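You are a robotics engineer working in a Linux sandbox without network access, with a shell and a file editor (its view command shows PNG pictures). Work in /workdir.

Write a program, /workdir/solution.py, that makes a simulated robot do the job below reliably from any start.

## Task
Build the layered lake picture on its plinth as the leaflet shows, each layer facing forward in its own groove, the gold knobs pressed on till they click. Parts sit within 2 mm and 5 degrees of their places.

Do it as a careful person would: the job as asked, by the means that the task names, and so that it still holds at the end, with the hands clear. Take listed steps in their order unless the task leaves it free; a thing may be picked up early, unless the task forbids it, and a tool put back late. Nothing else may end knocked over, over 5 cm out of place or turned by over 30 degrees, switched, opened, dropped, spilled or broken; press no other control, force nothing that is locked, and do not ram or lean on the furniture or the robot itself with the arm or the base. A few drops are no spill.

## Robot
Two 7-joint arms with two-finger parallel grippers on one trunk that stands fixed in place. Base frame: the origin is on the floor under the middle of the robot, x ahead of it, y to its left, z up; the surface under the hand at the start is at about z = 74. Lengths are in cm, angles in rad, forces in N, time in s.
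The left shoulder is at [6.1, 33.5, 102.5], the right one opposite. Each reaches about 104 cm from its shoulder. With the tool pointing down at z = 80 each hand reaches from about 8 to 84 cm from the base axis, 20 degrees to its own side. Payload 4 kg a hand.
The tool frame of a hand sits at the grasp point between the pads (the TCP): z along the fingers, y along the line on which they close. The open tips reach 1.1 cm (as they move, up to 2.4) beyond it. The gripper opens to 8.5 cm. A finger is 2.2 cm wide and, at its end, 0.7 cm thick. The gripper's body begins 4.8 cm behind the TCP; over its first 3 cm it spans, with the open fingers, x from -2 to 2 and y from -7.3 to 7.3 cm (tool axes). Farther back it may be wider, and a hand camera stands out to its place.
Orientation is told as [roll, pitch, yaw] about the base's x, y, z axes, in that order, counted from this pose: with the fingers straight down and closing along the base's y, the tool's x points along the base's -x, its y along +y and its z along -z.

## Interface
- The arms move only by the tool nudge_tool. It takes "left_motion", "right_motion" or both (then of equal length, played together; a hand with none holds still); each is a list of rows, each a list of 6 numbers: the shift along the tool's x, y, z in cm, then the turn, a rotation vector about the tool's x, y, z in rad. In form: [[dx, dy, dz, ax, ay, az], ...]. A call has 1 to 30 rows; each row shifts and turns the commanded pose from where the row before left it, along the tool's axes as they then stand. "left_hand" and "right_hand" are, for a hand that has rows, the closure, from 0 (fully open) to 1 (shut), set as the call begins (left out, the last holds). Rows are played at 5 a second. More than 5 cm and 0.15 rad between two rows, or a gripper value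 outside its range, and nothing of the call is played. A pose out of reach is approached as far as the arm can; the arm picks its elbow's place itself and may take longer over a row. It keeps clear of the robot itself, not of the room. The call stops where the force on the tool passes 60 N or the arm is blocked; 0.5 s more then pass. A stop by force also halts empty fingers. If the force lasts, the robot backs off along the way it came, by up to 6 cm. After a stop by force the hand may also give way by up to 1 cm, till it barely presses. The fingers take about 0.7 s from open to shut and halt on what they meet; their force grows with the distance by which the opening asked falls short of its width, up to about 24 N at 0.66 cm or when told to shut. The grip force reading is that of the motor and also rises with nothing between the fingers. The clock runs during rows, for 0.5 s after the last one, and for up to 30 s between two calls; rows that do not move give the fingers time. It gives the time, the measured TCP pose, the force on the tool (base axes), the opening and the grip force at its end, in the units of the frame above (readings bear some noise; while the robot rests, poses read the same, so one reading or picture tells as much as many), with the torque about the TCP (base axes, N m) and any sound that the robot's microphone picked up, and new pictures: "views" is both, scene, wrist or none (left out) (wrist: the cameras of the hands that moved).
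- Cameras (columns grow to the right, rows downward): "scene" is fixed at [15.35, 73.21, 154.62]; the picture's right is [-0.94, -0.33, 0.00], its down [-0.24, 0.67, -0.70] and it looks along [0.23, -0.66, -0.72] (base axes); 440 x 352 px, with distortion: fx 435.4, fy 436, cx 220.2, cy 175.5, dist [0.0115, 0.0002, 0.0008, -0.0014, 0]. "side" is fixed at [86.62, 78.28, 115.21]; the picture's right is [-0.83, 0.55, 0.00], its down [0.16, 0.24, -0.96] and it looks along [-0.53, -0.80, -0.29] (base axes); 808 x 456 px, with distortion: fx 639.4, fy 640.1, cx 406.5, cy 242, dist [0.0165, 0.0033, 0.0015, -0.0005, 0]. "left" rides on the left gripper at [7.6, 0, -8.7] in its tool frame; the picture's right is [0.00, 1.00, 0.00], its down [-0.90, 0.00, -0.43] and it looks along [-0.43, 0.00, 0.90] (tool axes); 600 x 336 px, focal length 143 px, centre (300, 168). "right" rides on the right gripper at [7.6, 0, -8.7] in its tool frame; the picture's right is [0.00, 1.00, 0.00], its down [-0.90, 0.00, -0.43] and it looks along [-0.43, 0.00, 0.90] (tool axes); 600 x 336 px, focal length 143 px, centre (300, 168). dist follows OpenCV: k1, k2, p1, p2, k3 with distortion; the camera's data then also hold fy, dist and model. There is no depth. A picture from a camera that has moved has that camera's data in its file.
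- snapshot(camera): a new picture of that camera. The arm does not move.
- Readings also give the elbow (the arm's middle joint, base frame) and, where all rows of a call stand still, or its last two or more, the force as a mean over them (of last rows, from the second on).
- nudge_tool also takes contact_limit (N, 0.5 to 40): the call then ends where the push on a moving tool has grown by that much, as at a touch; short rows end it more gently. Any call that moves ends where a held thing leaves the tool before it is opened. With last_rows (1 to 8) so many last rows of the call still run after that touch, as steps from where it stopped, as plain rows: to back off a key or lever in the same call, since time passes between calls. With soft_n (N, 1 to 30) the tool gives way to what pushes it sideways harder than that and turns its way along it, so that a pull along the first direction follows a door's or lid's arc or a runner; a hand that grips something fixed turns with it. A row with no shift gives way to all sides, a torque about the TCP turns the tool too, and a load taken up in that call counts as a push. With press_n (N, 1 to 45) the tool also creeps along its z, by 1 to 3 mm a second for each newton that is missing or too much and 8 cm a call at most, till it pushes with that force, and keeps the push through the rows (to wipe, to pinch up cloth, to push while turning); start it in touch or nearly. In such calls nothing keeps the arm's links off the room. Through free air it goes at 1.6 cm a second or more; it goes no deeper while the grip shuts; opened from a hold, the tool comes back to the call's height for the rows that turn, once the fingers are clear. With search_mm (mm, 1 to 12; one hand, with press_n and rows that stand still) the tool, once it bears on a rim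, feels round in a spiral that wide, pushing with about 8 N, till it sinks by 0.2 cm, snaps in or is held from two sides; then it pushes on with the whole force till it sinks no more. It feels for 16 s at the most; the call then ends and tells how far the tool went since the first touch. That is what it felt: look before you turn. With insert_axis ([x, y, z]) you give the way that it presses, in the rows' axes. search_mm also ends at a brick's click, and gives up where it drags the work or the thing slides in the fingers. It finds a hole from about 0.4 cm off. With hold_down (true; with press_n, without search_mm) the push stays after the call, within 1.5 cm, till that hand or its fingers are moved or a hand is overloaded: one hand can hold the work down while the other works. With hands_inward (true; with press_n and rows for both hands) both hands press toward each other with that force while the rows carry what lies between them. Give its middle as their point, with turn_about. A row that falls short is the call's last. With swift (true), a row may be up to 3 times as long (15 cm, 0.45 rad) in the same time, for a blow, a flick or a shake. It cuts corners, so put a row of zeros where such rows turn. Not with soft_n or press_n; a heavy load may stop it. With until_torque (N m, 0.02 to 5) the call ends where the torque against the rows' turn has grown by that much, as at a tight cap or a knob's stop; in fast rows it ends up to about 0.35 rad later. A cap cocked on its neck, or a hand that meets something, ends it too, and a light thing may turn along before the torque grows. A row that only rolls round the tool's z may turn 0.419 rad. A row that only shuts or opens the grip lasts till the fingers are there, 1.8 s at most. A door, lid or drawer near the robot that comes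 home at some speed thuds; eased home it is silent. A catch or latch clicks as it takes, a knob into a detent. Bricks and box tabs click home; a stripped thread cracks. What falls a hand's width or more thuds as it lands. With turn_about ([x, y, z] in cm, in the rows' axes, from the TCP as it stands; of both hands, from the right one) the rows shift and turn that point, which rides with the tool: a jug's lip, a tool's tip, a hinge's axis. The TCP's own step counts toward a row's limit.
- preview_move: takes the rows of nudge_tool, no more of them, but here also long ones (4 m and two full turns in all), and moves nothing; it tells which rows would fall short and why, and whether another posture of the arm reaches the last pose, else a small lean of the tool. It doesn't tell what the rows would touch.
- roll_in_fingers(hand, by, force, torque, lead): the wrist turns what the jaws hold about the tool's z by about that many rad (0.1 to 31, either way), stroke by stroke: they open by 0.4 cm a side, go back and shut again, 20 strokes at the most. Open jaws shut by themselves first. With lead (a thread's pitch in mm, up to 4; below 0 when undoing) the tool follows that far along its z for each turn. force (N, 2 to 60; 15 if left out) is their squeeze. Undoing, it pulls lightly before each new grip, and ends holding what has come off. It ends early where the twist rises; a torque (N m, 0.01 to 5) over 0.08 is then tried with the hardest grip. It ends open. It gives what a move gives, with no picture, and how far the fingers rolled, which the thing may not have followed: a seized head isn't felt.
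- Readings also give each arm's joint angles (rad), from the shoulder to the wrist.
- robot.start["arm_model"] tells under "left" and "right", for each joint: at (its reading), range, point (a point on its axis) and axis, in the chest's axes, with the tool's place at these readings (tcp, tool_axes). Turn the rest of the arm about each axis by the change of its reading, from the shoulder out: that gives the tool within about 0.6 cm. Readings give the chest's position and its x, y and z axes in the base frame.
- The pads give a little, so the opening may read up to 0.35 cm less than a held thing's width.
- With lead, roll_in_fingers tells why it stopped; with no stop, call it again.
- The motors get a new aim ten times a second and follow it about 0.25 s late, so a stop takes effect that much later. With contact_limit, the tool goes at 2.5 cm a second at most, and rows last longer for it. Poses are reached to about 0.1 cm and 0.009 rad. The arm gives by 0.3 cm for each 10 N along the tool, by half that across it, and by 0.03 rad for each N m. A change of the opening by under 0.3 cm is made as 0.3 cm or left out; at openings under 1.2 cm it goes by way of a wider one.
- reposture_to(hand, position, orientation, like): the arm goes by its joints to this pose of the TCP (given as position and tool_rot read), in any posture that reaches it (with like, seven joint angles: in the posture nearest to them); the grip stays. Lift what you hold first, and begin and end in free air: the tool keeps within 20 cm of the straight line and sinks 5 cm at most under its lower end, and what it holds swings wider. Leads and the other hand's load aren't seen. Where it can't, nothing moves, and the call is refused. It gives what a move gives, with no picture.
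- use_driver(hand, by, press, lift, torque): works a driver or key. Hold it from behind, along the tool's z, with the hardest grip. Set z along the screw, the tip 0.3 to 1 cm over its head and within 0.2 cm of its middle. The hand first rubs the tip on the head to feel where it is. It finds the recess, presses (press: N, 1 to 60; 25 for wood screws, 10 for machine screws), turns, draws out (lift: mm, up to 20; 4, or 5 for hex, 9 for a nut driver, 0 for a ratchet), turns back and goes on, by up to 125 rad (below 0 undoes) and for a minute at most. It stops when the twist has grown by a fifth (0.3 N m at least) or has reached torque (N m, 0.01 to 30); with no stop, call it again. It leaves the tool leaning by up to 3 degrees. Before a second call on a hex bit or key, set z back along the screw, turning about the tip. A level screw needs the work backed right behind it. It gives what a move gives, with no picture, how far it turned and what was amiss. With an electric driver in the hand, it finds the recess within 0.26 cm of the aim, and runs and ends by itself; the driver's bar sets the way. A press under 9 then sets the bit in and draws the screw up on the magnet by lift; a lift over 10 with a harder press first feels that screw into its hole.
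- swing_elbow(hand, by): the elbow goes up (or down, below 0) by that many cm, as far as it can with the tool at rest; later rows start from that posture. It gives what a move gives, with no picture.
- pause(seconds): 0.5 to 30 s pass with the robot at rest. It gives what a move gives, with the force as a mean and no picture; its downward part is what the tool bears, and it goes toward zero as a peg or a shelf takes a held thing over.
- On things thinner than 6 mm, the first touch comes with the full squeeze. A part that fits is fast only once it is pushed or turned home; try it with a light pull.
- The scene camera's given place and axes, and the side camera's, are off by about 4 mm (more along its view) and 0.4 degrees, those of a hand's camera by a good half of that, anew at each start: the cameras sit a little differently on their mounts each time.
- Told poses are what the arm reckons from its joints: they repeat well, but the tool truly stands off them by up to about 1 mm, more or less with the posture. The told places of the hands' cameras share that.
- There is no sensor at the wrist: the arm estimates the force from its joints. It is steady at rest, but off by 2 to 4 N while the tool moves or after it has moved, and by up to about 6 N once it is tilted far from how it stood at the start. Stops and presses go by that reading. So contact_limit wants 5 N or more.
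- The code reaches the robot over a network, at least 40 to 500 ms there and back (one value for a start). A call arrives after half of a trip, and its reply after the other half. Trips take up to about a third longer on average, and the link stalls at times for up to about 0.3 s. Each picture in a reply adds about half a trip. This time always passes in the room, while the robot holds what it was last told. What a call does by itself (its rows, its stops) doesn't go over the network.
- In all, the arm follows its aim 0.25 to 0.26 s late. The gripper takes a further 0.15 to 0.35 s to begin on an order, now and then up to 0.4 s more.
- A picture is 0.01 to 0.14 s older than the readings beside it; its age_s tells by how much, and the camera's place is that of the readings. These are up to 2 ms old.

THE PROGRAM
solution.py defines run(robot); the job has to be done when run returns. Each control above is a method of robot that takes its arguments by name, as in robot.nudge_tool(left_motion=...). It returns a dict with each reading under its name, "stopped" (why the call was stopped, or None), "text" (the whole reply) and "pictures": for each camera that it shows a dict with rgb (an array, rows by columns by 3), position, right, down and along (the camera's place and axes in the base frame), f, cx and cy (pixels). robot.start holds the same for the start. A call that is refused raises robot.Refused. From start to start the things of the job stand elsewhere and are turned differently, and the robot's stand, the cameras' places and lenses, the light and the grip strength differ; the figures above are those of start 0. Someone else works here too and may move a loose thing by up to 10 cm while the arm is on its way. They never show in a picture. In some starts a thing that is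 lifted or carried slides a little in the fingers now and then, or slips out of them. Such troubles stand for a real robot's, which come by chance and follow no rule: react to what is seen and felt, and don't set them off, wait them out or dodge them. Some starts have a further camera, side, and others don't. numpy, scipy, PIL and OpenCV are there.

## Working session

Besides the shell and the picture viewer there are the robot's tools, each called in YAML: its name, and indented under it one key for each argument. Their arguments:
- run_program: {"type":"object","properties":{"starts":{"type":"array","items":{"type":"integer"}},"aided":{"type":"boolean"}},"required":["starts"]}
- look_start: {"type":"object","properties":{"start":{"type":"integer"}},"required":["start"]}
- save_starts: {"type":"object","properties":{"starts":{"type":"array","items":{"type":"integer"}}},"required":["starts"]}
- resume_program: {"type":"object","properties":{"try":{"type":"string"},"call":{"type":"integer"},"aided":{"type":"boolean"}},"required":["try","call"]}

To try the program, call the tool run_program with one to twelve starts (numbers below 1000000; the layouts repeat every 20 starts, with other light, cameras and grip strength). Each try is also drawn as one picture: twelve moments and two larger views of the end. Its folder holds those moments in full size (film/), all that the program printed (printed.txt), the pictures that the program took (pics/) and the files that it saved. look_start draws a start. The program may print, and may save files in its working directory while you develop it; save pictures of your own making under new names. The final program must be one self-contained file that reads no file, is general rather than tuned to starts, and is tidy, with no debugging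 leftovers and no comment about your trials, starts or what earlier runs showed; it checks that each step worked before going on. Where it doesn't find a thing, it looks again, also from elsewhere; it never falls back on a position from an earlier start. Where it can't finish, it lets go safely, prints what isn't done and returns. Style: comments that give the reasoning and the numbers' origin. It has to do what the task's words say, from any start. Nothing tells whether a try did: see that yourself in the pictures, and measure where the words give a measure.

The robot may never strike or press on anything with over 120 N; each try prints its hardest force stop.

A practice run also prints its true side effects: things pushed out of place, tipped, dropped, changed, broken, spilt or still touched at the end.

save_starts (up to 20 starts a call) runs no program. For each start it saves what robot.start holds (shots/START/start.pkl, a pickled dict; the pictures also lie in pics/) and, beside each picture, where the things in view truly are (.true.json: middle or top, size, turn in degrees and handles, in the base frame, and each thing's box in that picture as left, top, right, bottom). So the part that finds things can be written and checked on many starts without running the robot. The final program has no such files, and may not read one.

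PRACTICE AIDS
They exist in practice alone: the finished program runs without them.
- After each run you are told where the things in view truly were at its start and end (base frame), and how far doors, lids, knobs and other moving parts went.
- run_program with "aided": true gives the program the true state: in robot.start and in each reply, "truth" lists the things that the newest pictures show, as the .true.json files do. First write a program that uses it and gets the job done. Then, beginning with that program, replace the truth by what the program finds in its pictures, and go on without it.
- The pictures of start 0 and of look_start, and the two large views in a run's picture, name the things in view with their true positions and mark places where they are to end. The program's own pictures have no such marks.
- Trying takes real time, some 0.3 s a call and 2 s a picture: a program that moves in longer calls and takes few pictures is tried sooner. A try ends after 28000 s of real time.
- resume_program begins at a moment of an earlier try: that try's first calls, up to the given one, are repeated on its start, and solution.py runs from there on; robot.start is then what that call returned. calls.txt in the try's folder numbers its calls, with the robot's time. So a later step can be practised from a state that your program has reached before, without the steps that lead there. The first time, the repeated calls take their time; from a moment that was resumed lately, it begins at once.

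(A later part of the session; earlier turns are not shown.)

```bash
cd /workdir; cat src/c_view.py src/d_models.py
```

```text
# ---------------------------------------------------------------- pictures

# The hand camera's nominal place on the tool (from the robot's description).
MOUNT = Pose([7.56, 0.0, -8.73], np.array([[0, 1, 0], [-0.9025, 0, -0.4307], [-0.4307, 0, 0.9025]]).T)


def finger_reach(opening):
    """How far the tips stand beyond the TCP; they move on an arc as they shut."""
    return 2.4 - 1.3 * (max(opening, 0.0) / 8.5) ** 2.6


class Box:
    """A box given by its frame and its lower and upper corner in that frame."""

    def __init__(self, pose, low, high):
        self.pose, self.low, self.high = pose, np.array(low, float), np.array(high, float)

    def hides(self, eye, points, grow=0.0):
        """Whether the box, grown all round, lies between the eye above and each point under its top."""
        back = self.pose.inv
        a = back(eye)
        ray = back(points) - a
        ray[np.abs(ray) < 1e-9] = 1e-9
        t0, t1 = (self.low - grow - a) / ray, (self.high + grow - a) / ray
        enter, leave = np.minimum(t0, t1).max(1), np.maximum(t0, t1).min(1)
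        top = self.pose((self.low + self.high) / 2)[2] + np.abs(self.pose.R[2]) @ (self.high - self.low) / 2
        return (enter < leave) & (enter < 1) & (leave > 0) & (points[:, 2] < top - 0.15)

    def distance(self, points):
        local = self.pose.inv(points)
        return np.linalg.norm(np.maximum(0, np.maximum(self.low - local, local - self.high)), axis=1)


class View:
    """A hand camera's picture. fix is the camera's true frame within the told one."""

    def __init__(self, picture, fix, opening):
        axes = np.array([picture["right"], picture["down"], picture["along"]], float).T
        self.told = Pose(picture["position"], Rotation.from_matrix(axes).as_matrix())
        self.camera = self.told * fix
        self.tool = self.told * MOUNT.inv
        self.opening = opening
        self.f = float(picture["f"])
        self.centre = np.array([picture["cx"] - 0.5, picture["cy"] - 0.5])   # as array indices
        self.rgb = np.asarray(picture["rgb"], np.float32)
        if picture.get("dist") is not None:
            (cx, cy), fy = self.centre, picture.get("fy", self.f)
            self.rgb = cv2.undistort(self.rgb, np.array([[self.f, 0, cx], [0, fy, cy], [0, 0, 1]]),
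                                     np.array(picture["dist"], float), None,
                                     np.array([[self.f, 0, cx], [0, self.f, cy], [0, 0, 1]]))

    def pixels(self, points, camera=None):
        local = (camera or self.camera).inv(points)
        return self.f * local[..., :2] / np.maximum(local[..., 2:], 0.1) + self.centre

    def rays(self, pixels):
        plane = (np.asarray(pixels, float) - self.centre) / self.f
        return np.concatenate([plane, np.ones_like(plane[..., :1])], -1) @ self.camera.R.T

    def on_level(self, pixels, z):
        rays = self.rays(pixels)
        return self.camera.p + rays * (z - self.camera.p[2]) / rays[..., 2:]

    def sample(self, pixels, image=None):
        pixels = np.asarray(pixels, np.float32)
        grid = pixels.reshape(pixels.shape[0], -1, 2)
        image = self.rgb if image is None else image
        out = cv2.remap(image, grid, None, cv2.INTER_LINEAR, borderMode=cv2.BORDER_REPLICATE)
        return out.reshape(pixels.shape[:-1] + image.shape[2:])

    def inside(self, pixels, margin=3):
        height, width = self.rgb.shape[:2]
        return (pixels > margin).all(-1) & (pixels < [width - 1 - margin, height - 1 - margin]).all(-1)

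    def shows(self, points, boxes=(), grow=0.25):
        """Whether points are in the picture, and hidden neither by the gripper nor by boxes."""
        half, tip = self.opening / 2, finger_reach(self.opening)
        gripper = [Box(self.tool, [-1.1, half, -3], [1.1, half + 1.3, tip]),
                   Box(self.tool, [-1.1, -half - 1.3, -3], [1.1, -half, tip]),
                   Box(self.tool, [-2, -7.3, -12], [2, 7.3, tip - 3.7])]
        seen = self.inside(self.pixels(points))
        for box in [*gripper, *boxes]:
            seen &= ~box.hides(self.camera.p, points, grow)
        return seen


def woodness(rgb):
    """Red over green, which shade hardly changes: wood 0.16, board 0.02, table -0.03."""
    return (rgb[..., 0] - rgb[..., 1]) / (rgb[..., 0] + rgb[..., 1] + 12)


def lightness(rgb):
    return np.log(rgb.sum(-1) + 20)


def any_change(rgb):
    return np.log(rgb + 10)


def ink(rgb):
    """High for what is dyed or dark, low for the white board."""
    return (rgb.max(-1) - 2 * rgb.min(-1)) / 100


class Edges:
    """Points on a part's edges, each with the edge's direction and the way out of the part.

    cue maps colours to a number that falls by at least drop from inside to outside,
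    or to three numbers of which one changes by that much.
    """

    def __init__(self, points, along, out, cue, drop):
        self.points = np.asarray(points, float).reshape(-1, 3)
        self.along = np.broadcast_to(along, self.points.shape)
        self.out = np.broadcast_to(out, self.points.shape)
        self.cue, self.drop = cue, drop

    def placed(self, pose):
        return Edges(pose(self.points), self.along @ pose.R.T, self.out @ pose.R.T, self.cue, self.drop)

    def only(self, keep):
        return Edges(self.points[keep], self.along[keep], self.out[keep], self.cue, self.drop)


def segment(a, b, out, cue, drop, spacing=0.35):
    a, b = np.array(a, float), np.array(b, float)
    n = max(2, int(round(np.linalg.norm(b - a) / spacing)) + 1)
    return Edges(np.linspace(a, b, n), unit(b - a), np.array(out, float), cue, drop)


def circle(centre, radius, cue, drop, n=16):
    """A level circle; a negative radius makes it a hole."""
    angle = np.arange(n) * 2 * np.pi / n
    out = np.c_[np.cos(angle), np.sin(angle), np.zeros(n)]
    return Edges(np.array(centre) + abs(radius) * out, np.cross(UP, out), np.sign(radius) * out, cue, drop)


def measure(view, pose, edges, reach, boxes=(), screened=True):
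    """Find the edges near where the pose puts them.

    Returns the model points found, their picture normals, how far along these they lie,
    and how many were looked for.
    """
    world = pose(edges.points)
    at = view.pixels(world)
    keep = view.shows(world, boxes) if screened else view.inside(at)
    if not keep.any():
        return np.zeros((0, 3)), np.zeros((0, 2)), np.zeros(0), 0
    world, at = world[keep], at[keep]
    along = view.pixels(world + 0.01 * edges.along[keep] @ pose.R.T) - at
    along /= np.linalg.norm(along, axis=1, keepdims=True) + 1e-12
    normal = along[:, ::-1] * [1, -1]
    outward = view.pixels(world + 0.01 * edges.out[keep] @ pose.R.T) - at
    normal *= np.sign((normal * outward).sum(1, keepdims=True))
    steps = np.arange(-reach - 2.5, reach + 2.51, 0.5)
    line = at[:, None] + steps[:, None] * normal[:, None]
    profile = sum(view.sample(line + k * along[:, None]) for k in (-0.7, 0, 0.7)) / 3
    cue = edges.cue(profile)
    fall = cue[:, 3:-7] + cue[:, 2:-8] - cue[:, 7:-3] - cue[:, 8:-2]
    if fall.ndim == 3:
        fall = np.abs(fall).max(2)
    best = np.argmax(fall * (1 - 0.3 * (steps[5:-5] / reach) ** 2), 1)
    rows = np.arange(len(best))
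    good = fall[rows, best] / 2 > edges.drop
    # Below a pixel: where the colour is half way between the two sides' colours.
    window = profile[rows[:, None], best[:, None] + np.arange(1, 10)]
    inner, outer = window[:, :2].mean(1), window[:, -2:].mean(1)
    change = outer - inner
    mix = ((window - inner[:, None]) * change[:, None]).sum(2) / ((change ** 2).sum(1)[:, None] + 1)
    centre = steps[best + 5]
    offset = centre + 1.75 - 0.5 * mix[:, 1:-1].sum(1)
    good &= np.abs(offset - centre) < 1.3
    return edges.points[keep][good], normal[good], ((at * normal).sum(1) + offset)[good], int(keep.sum())


class Fit:
    """Moves a model's numbers x till its edges lie on those in the pictures.

    place(x) gives a (camera, part) pose for each view; edges(view, part) gives the edges to seek.
    spread is how far each number is expected to be from its first guess.
    """

    def __init__(self, views, place, edges, guess, spread, reaches=(6, 3, 1.5), boxes=(), screened=True):
        guess, spread = np.array(guess, float), np.array(spread, float)
        x = guess.copy()
        for reach in reaches:
            found, self.sought = [], 0
            for view, (camera, part) in zip(views, place(x)):
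                seen_as = view.camera * camera.inv * part
                parts = [measure(view, seen_as, e, reach, boxes, screened) for e in edges(view, seen_as)]
                found.append([np.concatenate([p[i] for p in parts]) for i in range(3)])
                self.sought += sum(p[3] for p in parts)

            def misses(x):
                return np.concatenate([(view.pixels(part(points), camera) * normal).sum(1) - target
                                       for view, (camera, part), (points, normal, target)
                                       in zip(views, place(x), found)])

            miss = misses(x)
            J = np.stack([(misses(x + d) - miss) * 1e3 for d in np.diag(spread) * 1e-3], 1)
            step = np.zeros(len(x))
            # Outliers lose their say step by step; 0.5 px is an edge point's worth.
            for scale in reach * np.array([1.0, 0.6, 0.4, 0.3, 0.3]):
                weight = 1 / (1 + ((miss + J @ step) / scale) ** 2) ** 2 / 0.5 ** 2
                normal_matrix = J.T @ (J * weight[:, None]) + np.eye(len(x))
                step = -np.linalg.solve(normal_matrix, J.T @ (weight * miss) + (x - guess) / spread)
            x = x + step * spread
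        self.x, self.miss, self.found = x, misses(x), found
        self.error = np.sqrt(np.diag(np.linalg.inv(normal_matrix))) * spread
        self.count = int((np.abs(self.miss) < 0.8).sum())
        self.share = self.count / max(self.sought, 1)


# ---------------------------------------------------------------- the kit

PLINTH = (9.0, 5.4, 2.4)        # half length, half depth, height; its frame lies in its top
SLOT = (6.95, 1.4)
ROSE_HOLE = (4.0, -3.5)


def slab_edges(view, pose, half, height, cue, drop, way=1, corner=0.7, feet=True):
    """The outline of a slab, or with way = -1 of a window in it.

    Each side of the outline is a top edge, or the foot of a wall that is in sight.
    """
    eye, edges = pose.inv(view.camera.p), []
    for axis in (0, 1):
        for sign in (-1, 1):
            out, along = sign * np.eye(3)[axis], np.eye(3)[1 - axis] * (half[1 - axis] - corner)
            wall = way * (eye @ out - half[axis]) * height / (eye[2] + height) * view.f / eye[2]
            # A wall under 3 px wide blurs into its top edge.
            if wall < 0.5 or (wall > 3 if feet else wall < 1.5):
                middle = out * half[axis] - UP * height * (wall > 3)
                edges.append(segment(middle - along, middle + along, way * out, cue, drop))
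    return edges


def plinth_edges(view, pose):
    """The outline, and the rims of the dark slots and holes."""
    edges = slab_edges(view, pose, PLINTH[:2], PLINTH[2], woodness, 0.04)
    for sign in (-1, 1):
        x, y = sign * SLOT[0], SLOT[1]
        edges.append(circle([sign * ROSE_HOLE[0], ROSE_HOLE[1], 0], -0.32, any_change, 0.2, 8))
        for k in (-1, 1):
            edges.append(segment([x + k * 0.44, y - 1.6, 0], [x + k * 0.44, y + 1.6, 0], [-k, 0, 0], lightness, 0.2, 0.6))
            edges.append(segment([x - 0.15, y + k * 2.03, 0], [x + 0.15, y + k * 2.03, 0], [0, -k, 0], lightness, 0.2))
    return edges


# A side's frame lies where its tenon leaves the panel; x is the way that its grooves face.
PANEL = (0.435, 2.97, 9.8)      # half thickness, half width, height
RIB, TENON, PIN, PIN_RADIUS = 0.52, 1.4, 1.8, 0.4
SIDE_BOX = ([-PANEL[0], -PANEL[1], 0], [PANEL[0] + RIB, PANEL[1], PANEL[2]])


def lack_of_red(rgb):
    return -np.log(rgb[..., 0] + 10)


def side_edges(view, pose):
    """The outline of the teal panel. Ribs cover its inner face, so that never counts as teal."""
    t, w, h = PANEL
    eye = pose.inv(view.camera.p)
    back, near = eye[0] < -t, np.sign(eye[1])
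    end = abs(eye[1]) > w + 0.5

    def edge(a, b, out, spacing=0.35):
        return segment(a, b, out, lack_of_red, 0.15, spacing)

    edges = [edge([-t + 0.2, -near * w, h], [t - 0.2, -near * w, h], [0, -near, 0], 0.15)]
    if end:
        edges += [edge([t, near * w, 0.4], [t, near * w, h - 0.4], [1, 0, 0]),
                  edge([-t + 0.2, near * w, 0], [t - 0.2, near * w, 0], [0, 0, -1], 0.1),
                  segment([-t + 0.2, near * w, h], [t - 0.2, near * w, h], UP, any_change, 0.12, 0.1)]
    if back:
        edges += [edge([-t, -w + 0.3, 0], [-t, w - 0.3, 0], [0, 0, -1]),
                  edge([-t, -near * w, 0.4], [-t, -near * w, h - 0.4], [0, -near, 0])]
    else:
        edges += [edge([-t, sign * 1.2, h], [-t, sign * (w - 0.2), h], [-1, 0, 0]) for sign in (-1, 1)]
        if end:
            edges.append(edge([-t, near * w, 0.4], [-t, near * w, h - 0.4], [-1, 0, 0]))
    return edges


def top_edges(view, pose):
    """What shows of a standing side from above: the teal top's outline and the pin's far rim."""
    t, w, h = PANEL
    eye = pose.inv(view.camera.p)
    rim = circle([0, 0, h + PIN], PIN_RADIUS, woodness, 0.06, 16)
    edges = [rim.only(rim.out @ eye < 1.5)]
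    for sign in (-1, 1):
        if eye[0] > -t - 0.3:
            edges.append(segment([-t, sign * 1.5, h], [-t, sign * (w - 0.2), h], [-1, 0, 0], lack_of_red, 0.15, 0.2))
        if sign * eye[1] < w + 0.3:
            edges.append(segment([0.2 - t, sign * w, h], [t - 0.2, sign * w, h], [0, sign, 0], lack_of_red, 0.15, 0.08))
    return edges


# A layer's frame lies in the middle of its lower edge; its front faces -y, as the plinth's does.
LAYER = (6.45, 0.15, 9.6)       # half width, half thickness, height
LAYER_BOX = ([-LAYER[0], -LAYER[1], 0], LAYER)
GROOVE_PITCH = 0.8
# The leaflet's order from the back to the front, each with its tint against the table's.
LAYERS = {"sky": (0.48, -0.67, -0.4), "mountain": (0.2, 0.3, -0.8), "pines": (0.02, -0.03, -1.2),
          "lake": (-0.42, 0.43, -0.7), "boat": (0.85, -0.08, -0.95), "reeds": (-0.15, -0.55, -0.4),
          "window": (-0.27, 0.04, -1.15)}


def layer_edges(view, pose):
    """The outline of a layer seen edge-on from above, where it stands out beyond the rack's rails."""
    w, t, h = LAYER
    eye = pose.inv(view.camera.p)
    edges = []
    for end in (-1, 1):
        edges.append(segment([end * w, -0.06, h], [end * w, 0.06, h], [end, 0, 0], ink, 0.2, 0.03))
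        for face in (-1, 1):
            inner = [end * w, face * t, 2.5] if face * eye[1] > t else [end * 4.3, face * t, h]
            edges.append(segment(inner, [end * (w - 0.2), face * t, h - 0.05], [0, face, 0], ink, 0.2,
                                 np.linalg.norm(np.subtract(inner, [end * w, 0, h])) / 7))
    return edges


def layer_corner(view, pose):
    """Of a layer in the hand, the lower corner under the camera ends the outline."""
    end = np.sign(pose.inv(view.camera.p)[0])
    return [segment([end * LAYER[0], -0.04, 0], [end * LAYER[0], 0.04, 0], [end, 0, 0], ink, 0.15, 0.02)]


RACK_PITCH = 3.8
PLATE = (8.2, 2.8, 0.7)         # half length, half width, thickness; its frame lies in its top
WINDOW = (5.6, 2.05)
PLATE_BOX = ([-PLATE[0], -PLATE[1], -PLATE[2]], [PLATE[0], PLATE[1], 0])


def plate_edges(view, pose, cue=woodness, drop=0.04, feet=True):
    return (slab_edges(view, pose, PLATE[:2], PLATE[2], cue, drop, 1, 0.5, feet)
            + slab_edges(view, pose, WINDOW, PLATE[2], cue, drop, -1, 0.5, feet))


def held_plate_edges(view, pose):
    """In the hand the plate may be seen against other wood."""
    return plate_edges(view, pose, any_change, 0.1) + [circle([s * SLOT[0], 0, 0], -0.44, any_change, 0.15) for s in (-1, 1)]


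def fitted_plate_edges(view, pose):
    """On the frame the feet of the plate's walls are lost against the layers, so only top edges count."""
    return plate_edges(view, pose, any_change, 0.12, False)
```

```bash
cd /workdir; cat src/e_plan.py src/f_small.py
```

```text
# ---------------------------------------------------------------- the table from above

TABLE = 74.0                    # its height, from the robot's description
BOARD = (14.0, 12.5, 0.8)       # half sizes and thickness of the two white boards
CELL = 0.3
GRID = np.stack(np.meshgrid(np.arange(10, 85, CELL), np.arange(-66, 54, CELL), indexing="ij"), -1)


def level(z):
    return np.concatenate([GRID, np.full(GRID.shape[:2] + (1,), float(z))], -1)


def footprint(pose, half_x, half_y):
    local = (GRID - pose.p[:2]) @ pose.R[:2, :2]
    return (np.abs(local) < [half_x, half_y]).all(-1)


def near(point, radius):
    return np.linalg.norm(GRID - point[:2], axis=-1) < radius


def plan(view, image, z):
    """A picture's values as they would lie on a level plane; nan where that isn't in sight."""
    pixels = view.pixels(level(z))
    tips = view.pixels(view.tool([1.1, 0, 2.7]))[1]
    values = view.sample(pixels, np.asarray(image, np.float32))
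    values[~view.inside(pixels) | (pixels[..., 1] > tips)] = np.nan
    return values


def tint(rgb):
    """Log red over green, log blue over green, log green: light only shifts the last."""
    logs = np.log(np.asarray(rgb, np.float32) + 4)
    return np.stack([logs[..., 0] - logs[..., 1], logs[..., 2] - logs[..., 1], logs[..., 1]], -1)


def table_tint(view):
    """The table's tint: the greener of the two big pale surfaces, table and boards."""
    seen = plan(view, tint(cv2.blur(view.rgb, (3, 3))), TABLE)[GRID[..., 0] > 20]
    seen = seen[(np.abs(seen[:, :2]) < 0.3).all(1) & (seen[:, 2] > 4.2)]
    if len(seen) < 1000:
        raise Trouble("the table isn't in sight")
    return np.median(seen[seen[:, 0] < np.percentile(seen[:, 0], 15) + 0.04], 0)


class Colours:
    """What a picture's pixels are made of, judged against the table's tint."""

    def __init__(self, rgb, table):
        self.tint = tint(rgb) - table
        self.red, self.blue, self.light = np.moveaxis(self.tint, -1, 0)
        self.glare = rgb[..., 1] > 228          # only a sunlit board is this bright; it loses its tint
        self.strength = np.hypot(self.red - 0.06, self.blue + 0.02)
        self.hue = np.degrees(np.arctan2(self.blue + 0.02, self.red - 0.06))

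    def dyed(self, low, high, strength):
        return (self.hue > low) & (self.hue < high) & (self.strength > strength)

    @property
    def plain(self):                # bare table or board, in light or in shade
        return (self.strength < 0.15) & (self.light > -0.8)

    @property
    def table(self):
        return self.plain & (self.red < 0.04) & ~self.glare

    @property
    def wood(self):
        return self.dyed(-60, -25, 0.19)

    @property
    def teal(self):
        return (self.red < -0.05) & (self.light < -0.15) & (np.abs(self.blue) < 0.25)


def search(score, inner, outer, yaws=np.arange(0, 180, 3), within=None):
    """The level pose at which a shape fits a score map best, and how well (1 at most).

    inner and outer are rectangles (x, y, half x, half y). The score should be 1 in the
    inner ones and -1 in what the outer ones add to them.
    """
    score = np.nan_to_num(score).astype(np.float32)
    size = int(max(np.hypot(abs(x) + a, abs(y) + b) for x, y, a, b in outer) / CELL) + 1
    steps = np.arange(-size, size + 1) * CELL
    offsets = np.stack(np.meshgrid(steps, steps, indexing="ij"), -1)
    within = np.ones(score.shape, bool) if within is None else within
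    rows, columns = np.nonzero(within)
    crop = tuple(slice(max(0, i.min() - size), i.max() + size + 1) for i in (rows, columns))
    best = (-np.inf,)
    for yaw in np.radians(yaws):
        local = offsets @ about_z(yaw)[:2, :2]

        def cover(rectangles):
            return np.max([np.clip((r[2:] - np.abs(local - r[:2])) / CELL + 0.5, 0, 1).prod(-1)
                           for r in np.array(rectangles)], 0)

        core = cover(inner)
        rim = np.maximum(cover(outer) - core, 0)
        kernel = (core / core.sum() - rim / rim.sum()) / 2
        fit = cv2.filter2D(score[crop], -1, kernel.astype(np.float32), borderType=cv2.BORDER_CONSTANT)
        fit[~within[crop]] = -1
        at = np.unravel_index(fit.argmax(), fit.shape)
        if fit[at] > best[0]:
            best = (float(fit[at]), GRID[crop][at], yaw)
    return flat(*best[1], TABLE, best[2]), best[0]


def agreed(maps):
    """The least of several maps, each counting only where it shows something."""
    return np.fmin.reduce(maps)


def find_plinth(views, near_to=None):
    """The plinth by its wooden top; which way it faces is left open."""
    score = agreed([plan(v, v.colours.wood * 1.0 - v.colours.plain, TABLE + PLINTH[2]) for v in views])
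    pose, fit = search(score, [(0, 0, *PLINTH[:2])], [(0, 0, PLINTH[0] + 1.8, PLINTH[1] + 1.8)],
                       within=None if near_to is None else near(near_to, 14))
    return pose.raised(PLINTH[2]), fit


def find_board(views, within):
    """A white board, with its long sides' axis as x. What stands on it counts for nothing."""
    score = agreed([plan(v, v.colours.plain * 1.0 - 2 * v.colours.table, TABLE + BOARD[2]) for v in views])
    pose, fit = search(score, [(0, 0, *BOARD[:2])], [(0, 0, BOARD[0] + 1.5, BOARD[1] + 1.5)], within=within)
    return pose.raised(BOARD[2]), fit


def find_sides(views, within):
    """Sides standing in their holders: a teal top, either side of the pin, over a dark column."""
    top = TABLE + PLINTH[2] + PANEL[2]
    maps = [np.nan_to_num(plan(v, v.colours.teal, top - 0.1)) for v in views]
    maps += [plan(v, ~v.colours.plain | (v.colours.light < -0.25), top - down) for v in views for down in (4, 8)]
    score, found = 2 * agreed(maps) - 1, []
    within = within & ndimage.binary_dilation(score > 0, iterations=8)
    while within.any() and len(found) < 2:
        pose, fit = search(score, [(0, s * 1.9, PANEL[0], 1.1) for s in (-1, 1)],
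                           [(0, s * 2.5, PANEL[0] + 1.2, 1.7) for s in (-1, 1)], np.arange(0, 180, 3), within)
        if fit < 0.3:
            break
        within &= ~near(pose.p, 5)
        pose = pose.raised(PLINTH[2])
        # The grooves are on the side where the ribs' wood shows beside the teal.
        ribs = np.array([[0.8, y, PANEL[2] - 0.1] for y in np.arange(-2.8, 2.9, 0.2) if abs(y) > 1])
        ways = [pose, pose * flat(0, 0, 0, np.pi)]
        reds = [sum(v.sample(v.pixels(way(ribs)), v.colours.red).mean() for v in views) for way in ways]
        note("  side", pose.p, "%.2f" % fit, np.array(reds))
        found.append(ways[int(np.argmax(reds))])
    return found


def find_plate(views, away):
    """The top plate by its wooden frame round a plain window."""
    score = agreed([plan(v, v.colours.wood * 1.0 - v.colours.plain, TABLE + 2.0) for v in views])
    (x, y, _), (a, b) = PLATE, WINDOW
    bars = [(0, s * (y + b) / 2, x, (y - b) / 2) for s in (-1, 1)]
    bars += [(s * (x + a) / 2, 0, (x - a) / 2, y) for s in (-1, 1)]
    return search(score, bars, [(0, 0, x + 1.2, y + 1.2)], within=~away)


def find_rack(views, slots, board):
    """The rack by the top edges of the layers that still stand in these slots (-3 to 3)."""
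    top = TABLE + BOARD[2] + LAYER[2]
    score = 2 * agreed([plan(v, ~v.colours.plain, top - 0.1) for v in views]) - 1
    # The layers stand along the board's short sides, their fronts toward the robot.
    yaw = np.degrees(board.yaw + np.pi / 2) % 180 - 180
    pose, fit = search(score, [(0, RACK_PITCH * k, LAYER[0], 0.25) for k in slots],
                       [(0, RACK_PITCH * k, LAYER[0] + 1.5, 1.3) for k in slots],
                       yaw + np.arange(-6, 6.1, 1.5), near(board.p, 1.8))
    return pose.raised(BOARD[2]), fit


def layer_tint(views, pose):
    """The tint of a layer's top bar, from the views that see it from aside."""
    samples = []
    for view in views:
        eye = pose.inv(view.camera.p)
        bar = pose([[x, np.sign(eye[1]) * LAYER[1], LAYER[2] - 0.45] for x in np.arange(-6, 6.1, 0.5)])
        seen = view.shows(bar)
        if seen.sum() > 8:
            samples.append((abs(eye[1]) / eye[2], np.median(view.sample(view.pixels(bar[seen]), view.colours.tint), 0)))
    if not samples:
        raise Trouble("a layer isn't in sight")
    return max(samples, key=lambda sample: sample[0])[1]


def unlike(seen, name):
    """How far a tint is from a layer's; lightness counts less, as it depends on the shade."""
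    return np.linalg.norm((seen - LAYERS[name]) * [1, 1, 0.3])


# ---------------------------------------------------------------- knobs and roses

def rings(profile, n=24):
    """Points on circles about the z axis, one circle for each (radius, height)."""
    angle = np.arange(n) * 2 * np.pi / n
    return np.concatenate([np.c_[r * np.cos(angle), r * np.sin(angle), np.full(n, z)] for r, z in profile])


def along(axis, p=(0, 0, 0)):
    """A frame with this z axis and a level y axis."""
    heading, tilt = np.arctan2(axis[1], axis[0]), np.arccos(np.clip(axis[2], -1, 1))
    return Pose(p, about_z(heading) @ turn([0, tilt, 0]))


PEG = 1.3                                                 # the length of a rose's peg
LEVELS = TABLE + np.array([0, BOARD[2], PLINTH[2]])       # what a small part may rest on


class Knob:
    """A round part's frame lies at the end that goes first onto its seat; z runs to its top."""
    name, hues = "gold knob", (-95, -58)
    width, height = 1.9, 2.0            # between the pads; from end to end
    middle = 1.0                        # height of the coloured body's middle
    body = rings([(0.95, 0), (0.95, 1.7), (0.86, 1.91), (0.65, 2.0)])
    blur = np.full(len(body), 0.04)     # how far the outline may stray from these points
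    peg, solid = None, body
    flank = (0.0, 1.8)                  # from where to where the pads can bear on it
    rests = (0, 90)                     # the ways in which it can safely be put down, the best first
    tilts = (0, 90, 180)                # the ways in which it can rest on a level top


class PinkRose:
    name, hues = "pink rose", (0, 50)
    width, height, middle = 2.2, 2.6, 1.9
    body = rings([(0.88, 1.3), (1.15, 2.3), (0.6, 2.6)])
    blur = np.repeat([0.04, 0.15, 0.15], 24)        # the disc under the petals is truly round
    peg = rings([(0.29, 0), (0.29, 1.3)], 8)
    solid = np.r_[peg, rings([(0.88, 1.3), (1.1, 1.5), (1.1, 2.6)])]
    flank = (1.5, 2.6)
    rests = (62, 90, 114)                           # from 114 degrees it rolls over on its side
    tilts = (0, 62, 90, 180)


class GreenRose(PinkRose):
    name, hues = "green rose", (-100, -62)


class Outline:
    """The blob of a small part's colour round a point in a picture, enlarged for finer edges."""
    ZOOM = 3
    WAYS = rings([(1, 0)])[:, :2]

    def __init__(self, view, point, kind, table):
        self.view = view
        self.scale = self.ZOOM * view.f / view.camera.inv(point)[2]        # enlarged pixels per cm
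        half = int(3.6 * self.scale)
        self.corner = view.pixels(point) - half / self.ZOOM
        steps = np.arange(2 * half + 1) / self.ZOOM
        self.colours = Colours(view.sample(self.corner + np.stack(np.meshgrid(steps, steps), -1)), table)
        self.wood = self.colours.dyed(-62, -20, 0.16)
        dyed = ndimage.binary_opening(self.colours.dyed(*kind.hues, 0.24), iterations=2)
        blobs, _ = ndimage.label(ndimage.binary_closing(dyed, iterations=2))
        rows, columns = np.indices(blobs.shape)
        shares = np.bincount(blobs[np.hypot(rows - half, columns - half) < 1.6 * self.scale])
        shares[0] = 0
        self.mask = ndimage.binary_fill_holes(blobs == shares.argmax()) & (shares.max() > 0)
        self.area = self.mask.sum() / self.scale ** 2
        if self.mask.any():
            self.reach = (np.argwhere(self.mask)[:, ::-1] @ self.WAYS.T).max(0) + 0.5

    def note_ground(self, pose, kind):
        """Mark each pixel of the whole picture: 1 for bare ground, -1 for another thing, 0 if it tells nothing."""
        colours = self.view.colours
        self.ground = np.float32(colours.strength < 0.15) * (colours.light > -1.6) - (colours.strength > 0.2)
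        own = cv2.convexHull(np.round(self.view.pixels(pose(kind.solid * [1.25, 1.25, 1]))).astype(np.int32))
        cv2.fillConvexPoly(self.ground, own, 0)

    def pixels(self, points):
        return (self.view.pixels(points) - self.corner) * self.ZOOM

    def drawn(self, points):
        hull = cv2.convexHull(np.round(self.pixels(points) * 16).astype(np.int32))
        return cv2.fillConvexPoly(np.zeros(self.mask.shape, np.uint8), hull, 1, shift=4) > 0

    def equations(self, pose, kind):
        """For each way out of the blob: how a shift moves the model's outline, and how far it has to go."""
        world = pose(kind.body)
        reach = self.pixels(world) @ self.WAYS.T
        outermost = reach.argmax(0)
        middle = pose([0, 0, kind.middle])
        slopes = (self.pixels(middle + 0.01 * np.eye(3)) - self.pixels(middle)) / 0.01
        return np.c_[self.WAYS @ slopes.T, self.reach - reach.max(0)] / (kind.blur[outermost, None] * self.scale)

    def mismatch(self, pose, kind):
        """The area (square cm) on which picture and model disagree, less what speaks for the model."""
        body = self.drawn(pose(kind.body))
        wrong = (body ^ self.mask).sum() / self.scale ** 2
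        facing = unit(pose.p - self.view.camera.p) @ pose.R[:, 2]       # 1 if the lower end faces the camera
        if kind.peg is None:
            # A knob's hole is far darker than the face round it.
            hole, face = (np.median(self.view.sample(self.pixels(pose(rings([(r, 0)], 8))), self.colours.light))
                          for r in (0.12, 0.68))
            return wrong - 4 * max(facing - 0.1, 0) * (min(face - hole, 1.0) - 0.3)
        # A peg is a thin strip of wood; wood that goes on beside it is something else.
        free = ~body | (facing > 0)
        peg = self.drawn(pose(kind.peg)) & free
        beside = self.drawn(pose(kind.peg * [2.6, 2.6, 1])) & free & ~peg
        score = (peg & ~self.wood).sum() - (peg & self.wood).sum() + (beside & self.wood).sum()
        return wrong + 2 * score / self.scale ** 2


def fit_small(outlines, kind, middle, axis):
    """The pose with this axis that fits the outlines best."""
    pose = along(axis, middle - kind.middle * axis)
    for _ in range(3):
        rows = np.concatenate([outline.equations(pose, kind) for outline in outlines])
        weight = 1 / np.sqrt(1 + (rows[:, 3:] / 2) ** 2)
        pose = pose.shifted(np.linalg.lstsq(rows[:, :3] * weight, rows[:, 3] * weight[:, 0], rcond=0.02)[0])
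    return pose


def lowest(pose, kind):
    return pose(kind.solid)[:, 2].min()


def pose_small(outlines, kind, middle):
    """Try the ways in which the part can rest. Returns the best pose, its cost and its lead over any unlike one."""
    def trial(tilt, heading):
        pose = fit_small(outlines, kind, middle, tilted(tilt, heading))
        afloat = max(np.abs(LEVELS - lowest(pose, kind)).min() - 0.3, 0)
        return np.mean([outline.mismatch(pose, kind) for outline in outlines]) + 2 * afloat, tilt, heading, pose

    trials = [trial(tilt, heading) for tilt in kind.tilts for heading in range(0, 360 if 0 < tilt < 180 else 1, 15)]
    _, tilt, heading, _ = min(trials, key=lambda t: t[0])
    cost, _, _, pose = min((trial(tilt, heading + more) for more in range(-9, 10, 3)), key=lambda t: t[0])
    rival = min(t[0] for t in trials if t[3].R[:, 2] @ pose.R[:, 2] < 0.5)
    return pose, cost, rival - cost


def goldness(outlines):
    """Above 0 for a knob, below for the green rose: their hues are close, but the knob is redder."""
    colours = np.concatenate([o.colours.tint[ndimage.binary_erosion(o.mask, iterations=5)] for o in outlines])
    bright = colours[colours[:, 2] >= np.median(colours[:, 2])]
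    return np.median(bright[:, 0] + 0.2 * bright[:, 1]) - 0.11


def small_spots(view, kind, boxes, middle):
    """Where blobs of about this part's colour and size lie on the table, the likeliest first."""
    colours = view.colours
    blobs, count = ndimage.label(ndimage.binary_opening(colours.dyed(*kind.hues, 0.25), np.ones((2, 2))))
    spots = []
    for number, window in enumerate(ndimage.find_objects(blobs), 1):
        pixels = np.argwhere(blobs[window] == number) + [window[0].start, window[1].start]
        pixel = pixels.mean(0)[::-1]
        if view.rays(pixel)[2] > -0.2:
            continue
        point = view.on_level(pixel, TABLE + 1.7)
        area = len(pixels) * (view.camera.inv(point)[2] / view.f) ** 2
        if 1.2 < area < 12 and len(pixels) > 0.35 * blobs[window].size and view.shows(point[None], boxes, 0)[0]:
            red, blue, _ = np.median(colours.tint[tuple(pixels.T)], 0)
            gold = red + 0.2 * blue > 0.11
            other = kind is not PinkRose and gold != (kind is Knob)
            spots.append((np.linalg.norm(point[:2] - middle) + 25 * other, point))
    return [point for cost, point in sorted(spots, key=lambda spot: spot[0]) if cost < 75]


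# ---------------------------------------------------------------- room for the gripper

def filled(low, high, spacing):
    """Points through a box and through its mirror image across the tool's y."""
    steps = [np.linspace(a, b, int(np.ceil((b - a) / spacing)) + 1) for a, b in zip(low, high)]
    points = np.stack(np.meshgrid(*steps), -1).reshape(-1, 3)
    return np.r_[points, points * [1, -1, 1]]


def finger_points(width, opening):
    """The pads and the links behind them, all the way from this opening to a part's width."""
    near, far, tip = width / 2 + 0.1, opening / 2, finger_reach(width)
    return np.r_[filled([-1.1, near, tip - 2], [1.1, far + 0.66, tip], 0.7),
                 filled([-0.7, far + 1.35, tip - 2], [0.7, far + 1.35, tip - 0.65], 0.7)]


# Linkage, body, camera, the box opposite it and the wrist, from the description and from pictures of the hand.
BODY = np.r_[filled([-2, 0, -4.8], [2, 4.5, -1.3], 1.5), filled([-2, 0, -8.5], [2, 7.3, -4.8], 2),
             filled([4, 0, -11.5], [9.7, 4.5, -8.5], 2), filled([-5.6, 0, -12.5], [-4, 3, -8.5], 2),
             rings([(4.5, z) for z in (-8.5, -10.5, -13, -16)] + [(7, z) for z in range(-19, -38, -3)], 12)]


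def clearance(points, boxes):
    return min(points[:, 2].min() - TABLE, *(box.distance(points).min() for box in boxes))


def occupied(points, outlines):
    """Which points may lie in a loose thing: no picture shows bare ground behind them, and some show a thing."""
    bare, thing = np.zeros((2, len(points)), bool)
    for outline in outlines:
        pixels = outline.view.pixels(points)
        seen = outline.view.sample(pixels[:, None], outline.ground)[:, 0]
        bare |= seen > 0.5
        thing |= seen < -0.5
    return thing & ~bare & (points[:, 2] < TABLE + 3.5)


def round_grips(kind, lean):
    """Tool poses in a round part's frame at this lean, each with its flaw: the less it holds, the more."""
    tip, grips = finger_reach(kind.width), []
    flank = np.linspace([0, 0, kind.flank[0]], [0, 0, kind.flank[1]], 20)
    for across in (0, 0.4, -0.4, 0.8, -0.8):
        for depth in np.arange(-0.3, 1.7, 0.15):
            grip = hand_down(flank.mean(0), 0, lean) * Pose([across, 0, depth - tip])
            local = grip.inv(flank)
            held = np.ptp(kind.flank) * ((np.abs(local[:, 0]) < 1.1) & (local[:, 2] < tip)).mean()
            if held > 0.55:
                grips.append((2 * (np.ptp(kind.flank) - held) - depth + abs(across), grip))
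    return sorted(grips, key=lambda grip: grip[0])


def self_clear(tool):
    """Whether the wrist, 31 cm behind the TCP, stays well off the robot's trunk."""
    return tool([0, 0, -31])[0] > 17


def tilted(tilt, heading):
    """The direction that is tilted from the vertical by so many degrees, toward a heading."""
    return about_z(np.radians(heading)) @ turn([0, np.radians(tilt), 0]) @ UP


def tilt_of(pose):
    return np.degrees(np.arccos(np.clip(pose.R[2, 2], -1, 1)))


def seen_shift(hand, view, kind, pose):
    """How far a small part is seen from this pose, across the line of sight; None if it isn't seen."""
    middle = pose([0, 0, kind.middle])
    outline = Outline(view, middle, kind, hand.table)
    return fit_small([outline], kind, middle, pose.R[:, 2]).p - pose.p if outline.area > 1 else None


def pattern(spacing, radius):
    """Level shifts on a honeycomb, the nearest first."""
    steps = np.arange(-8, 9)
    points = [spacing * np.array([i + j / 2, j * np.sqrt(3) / 2, 0]) for i in steps for j in steps]
    return sorted((p for p in points if np.linalg.norm(p) < radius), key=lambda p: np.hypot(p[0], 1.3 * p[1]))
```

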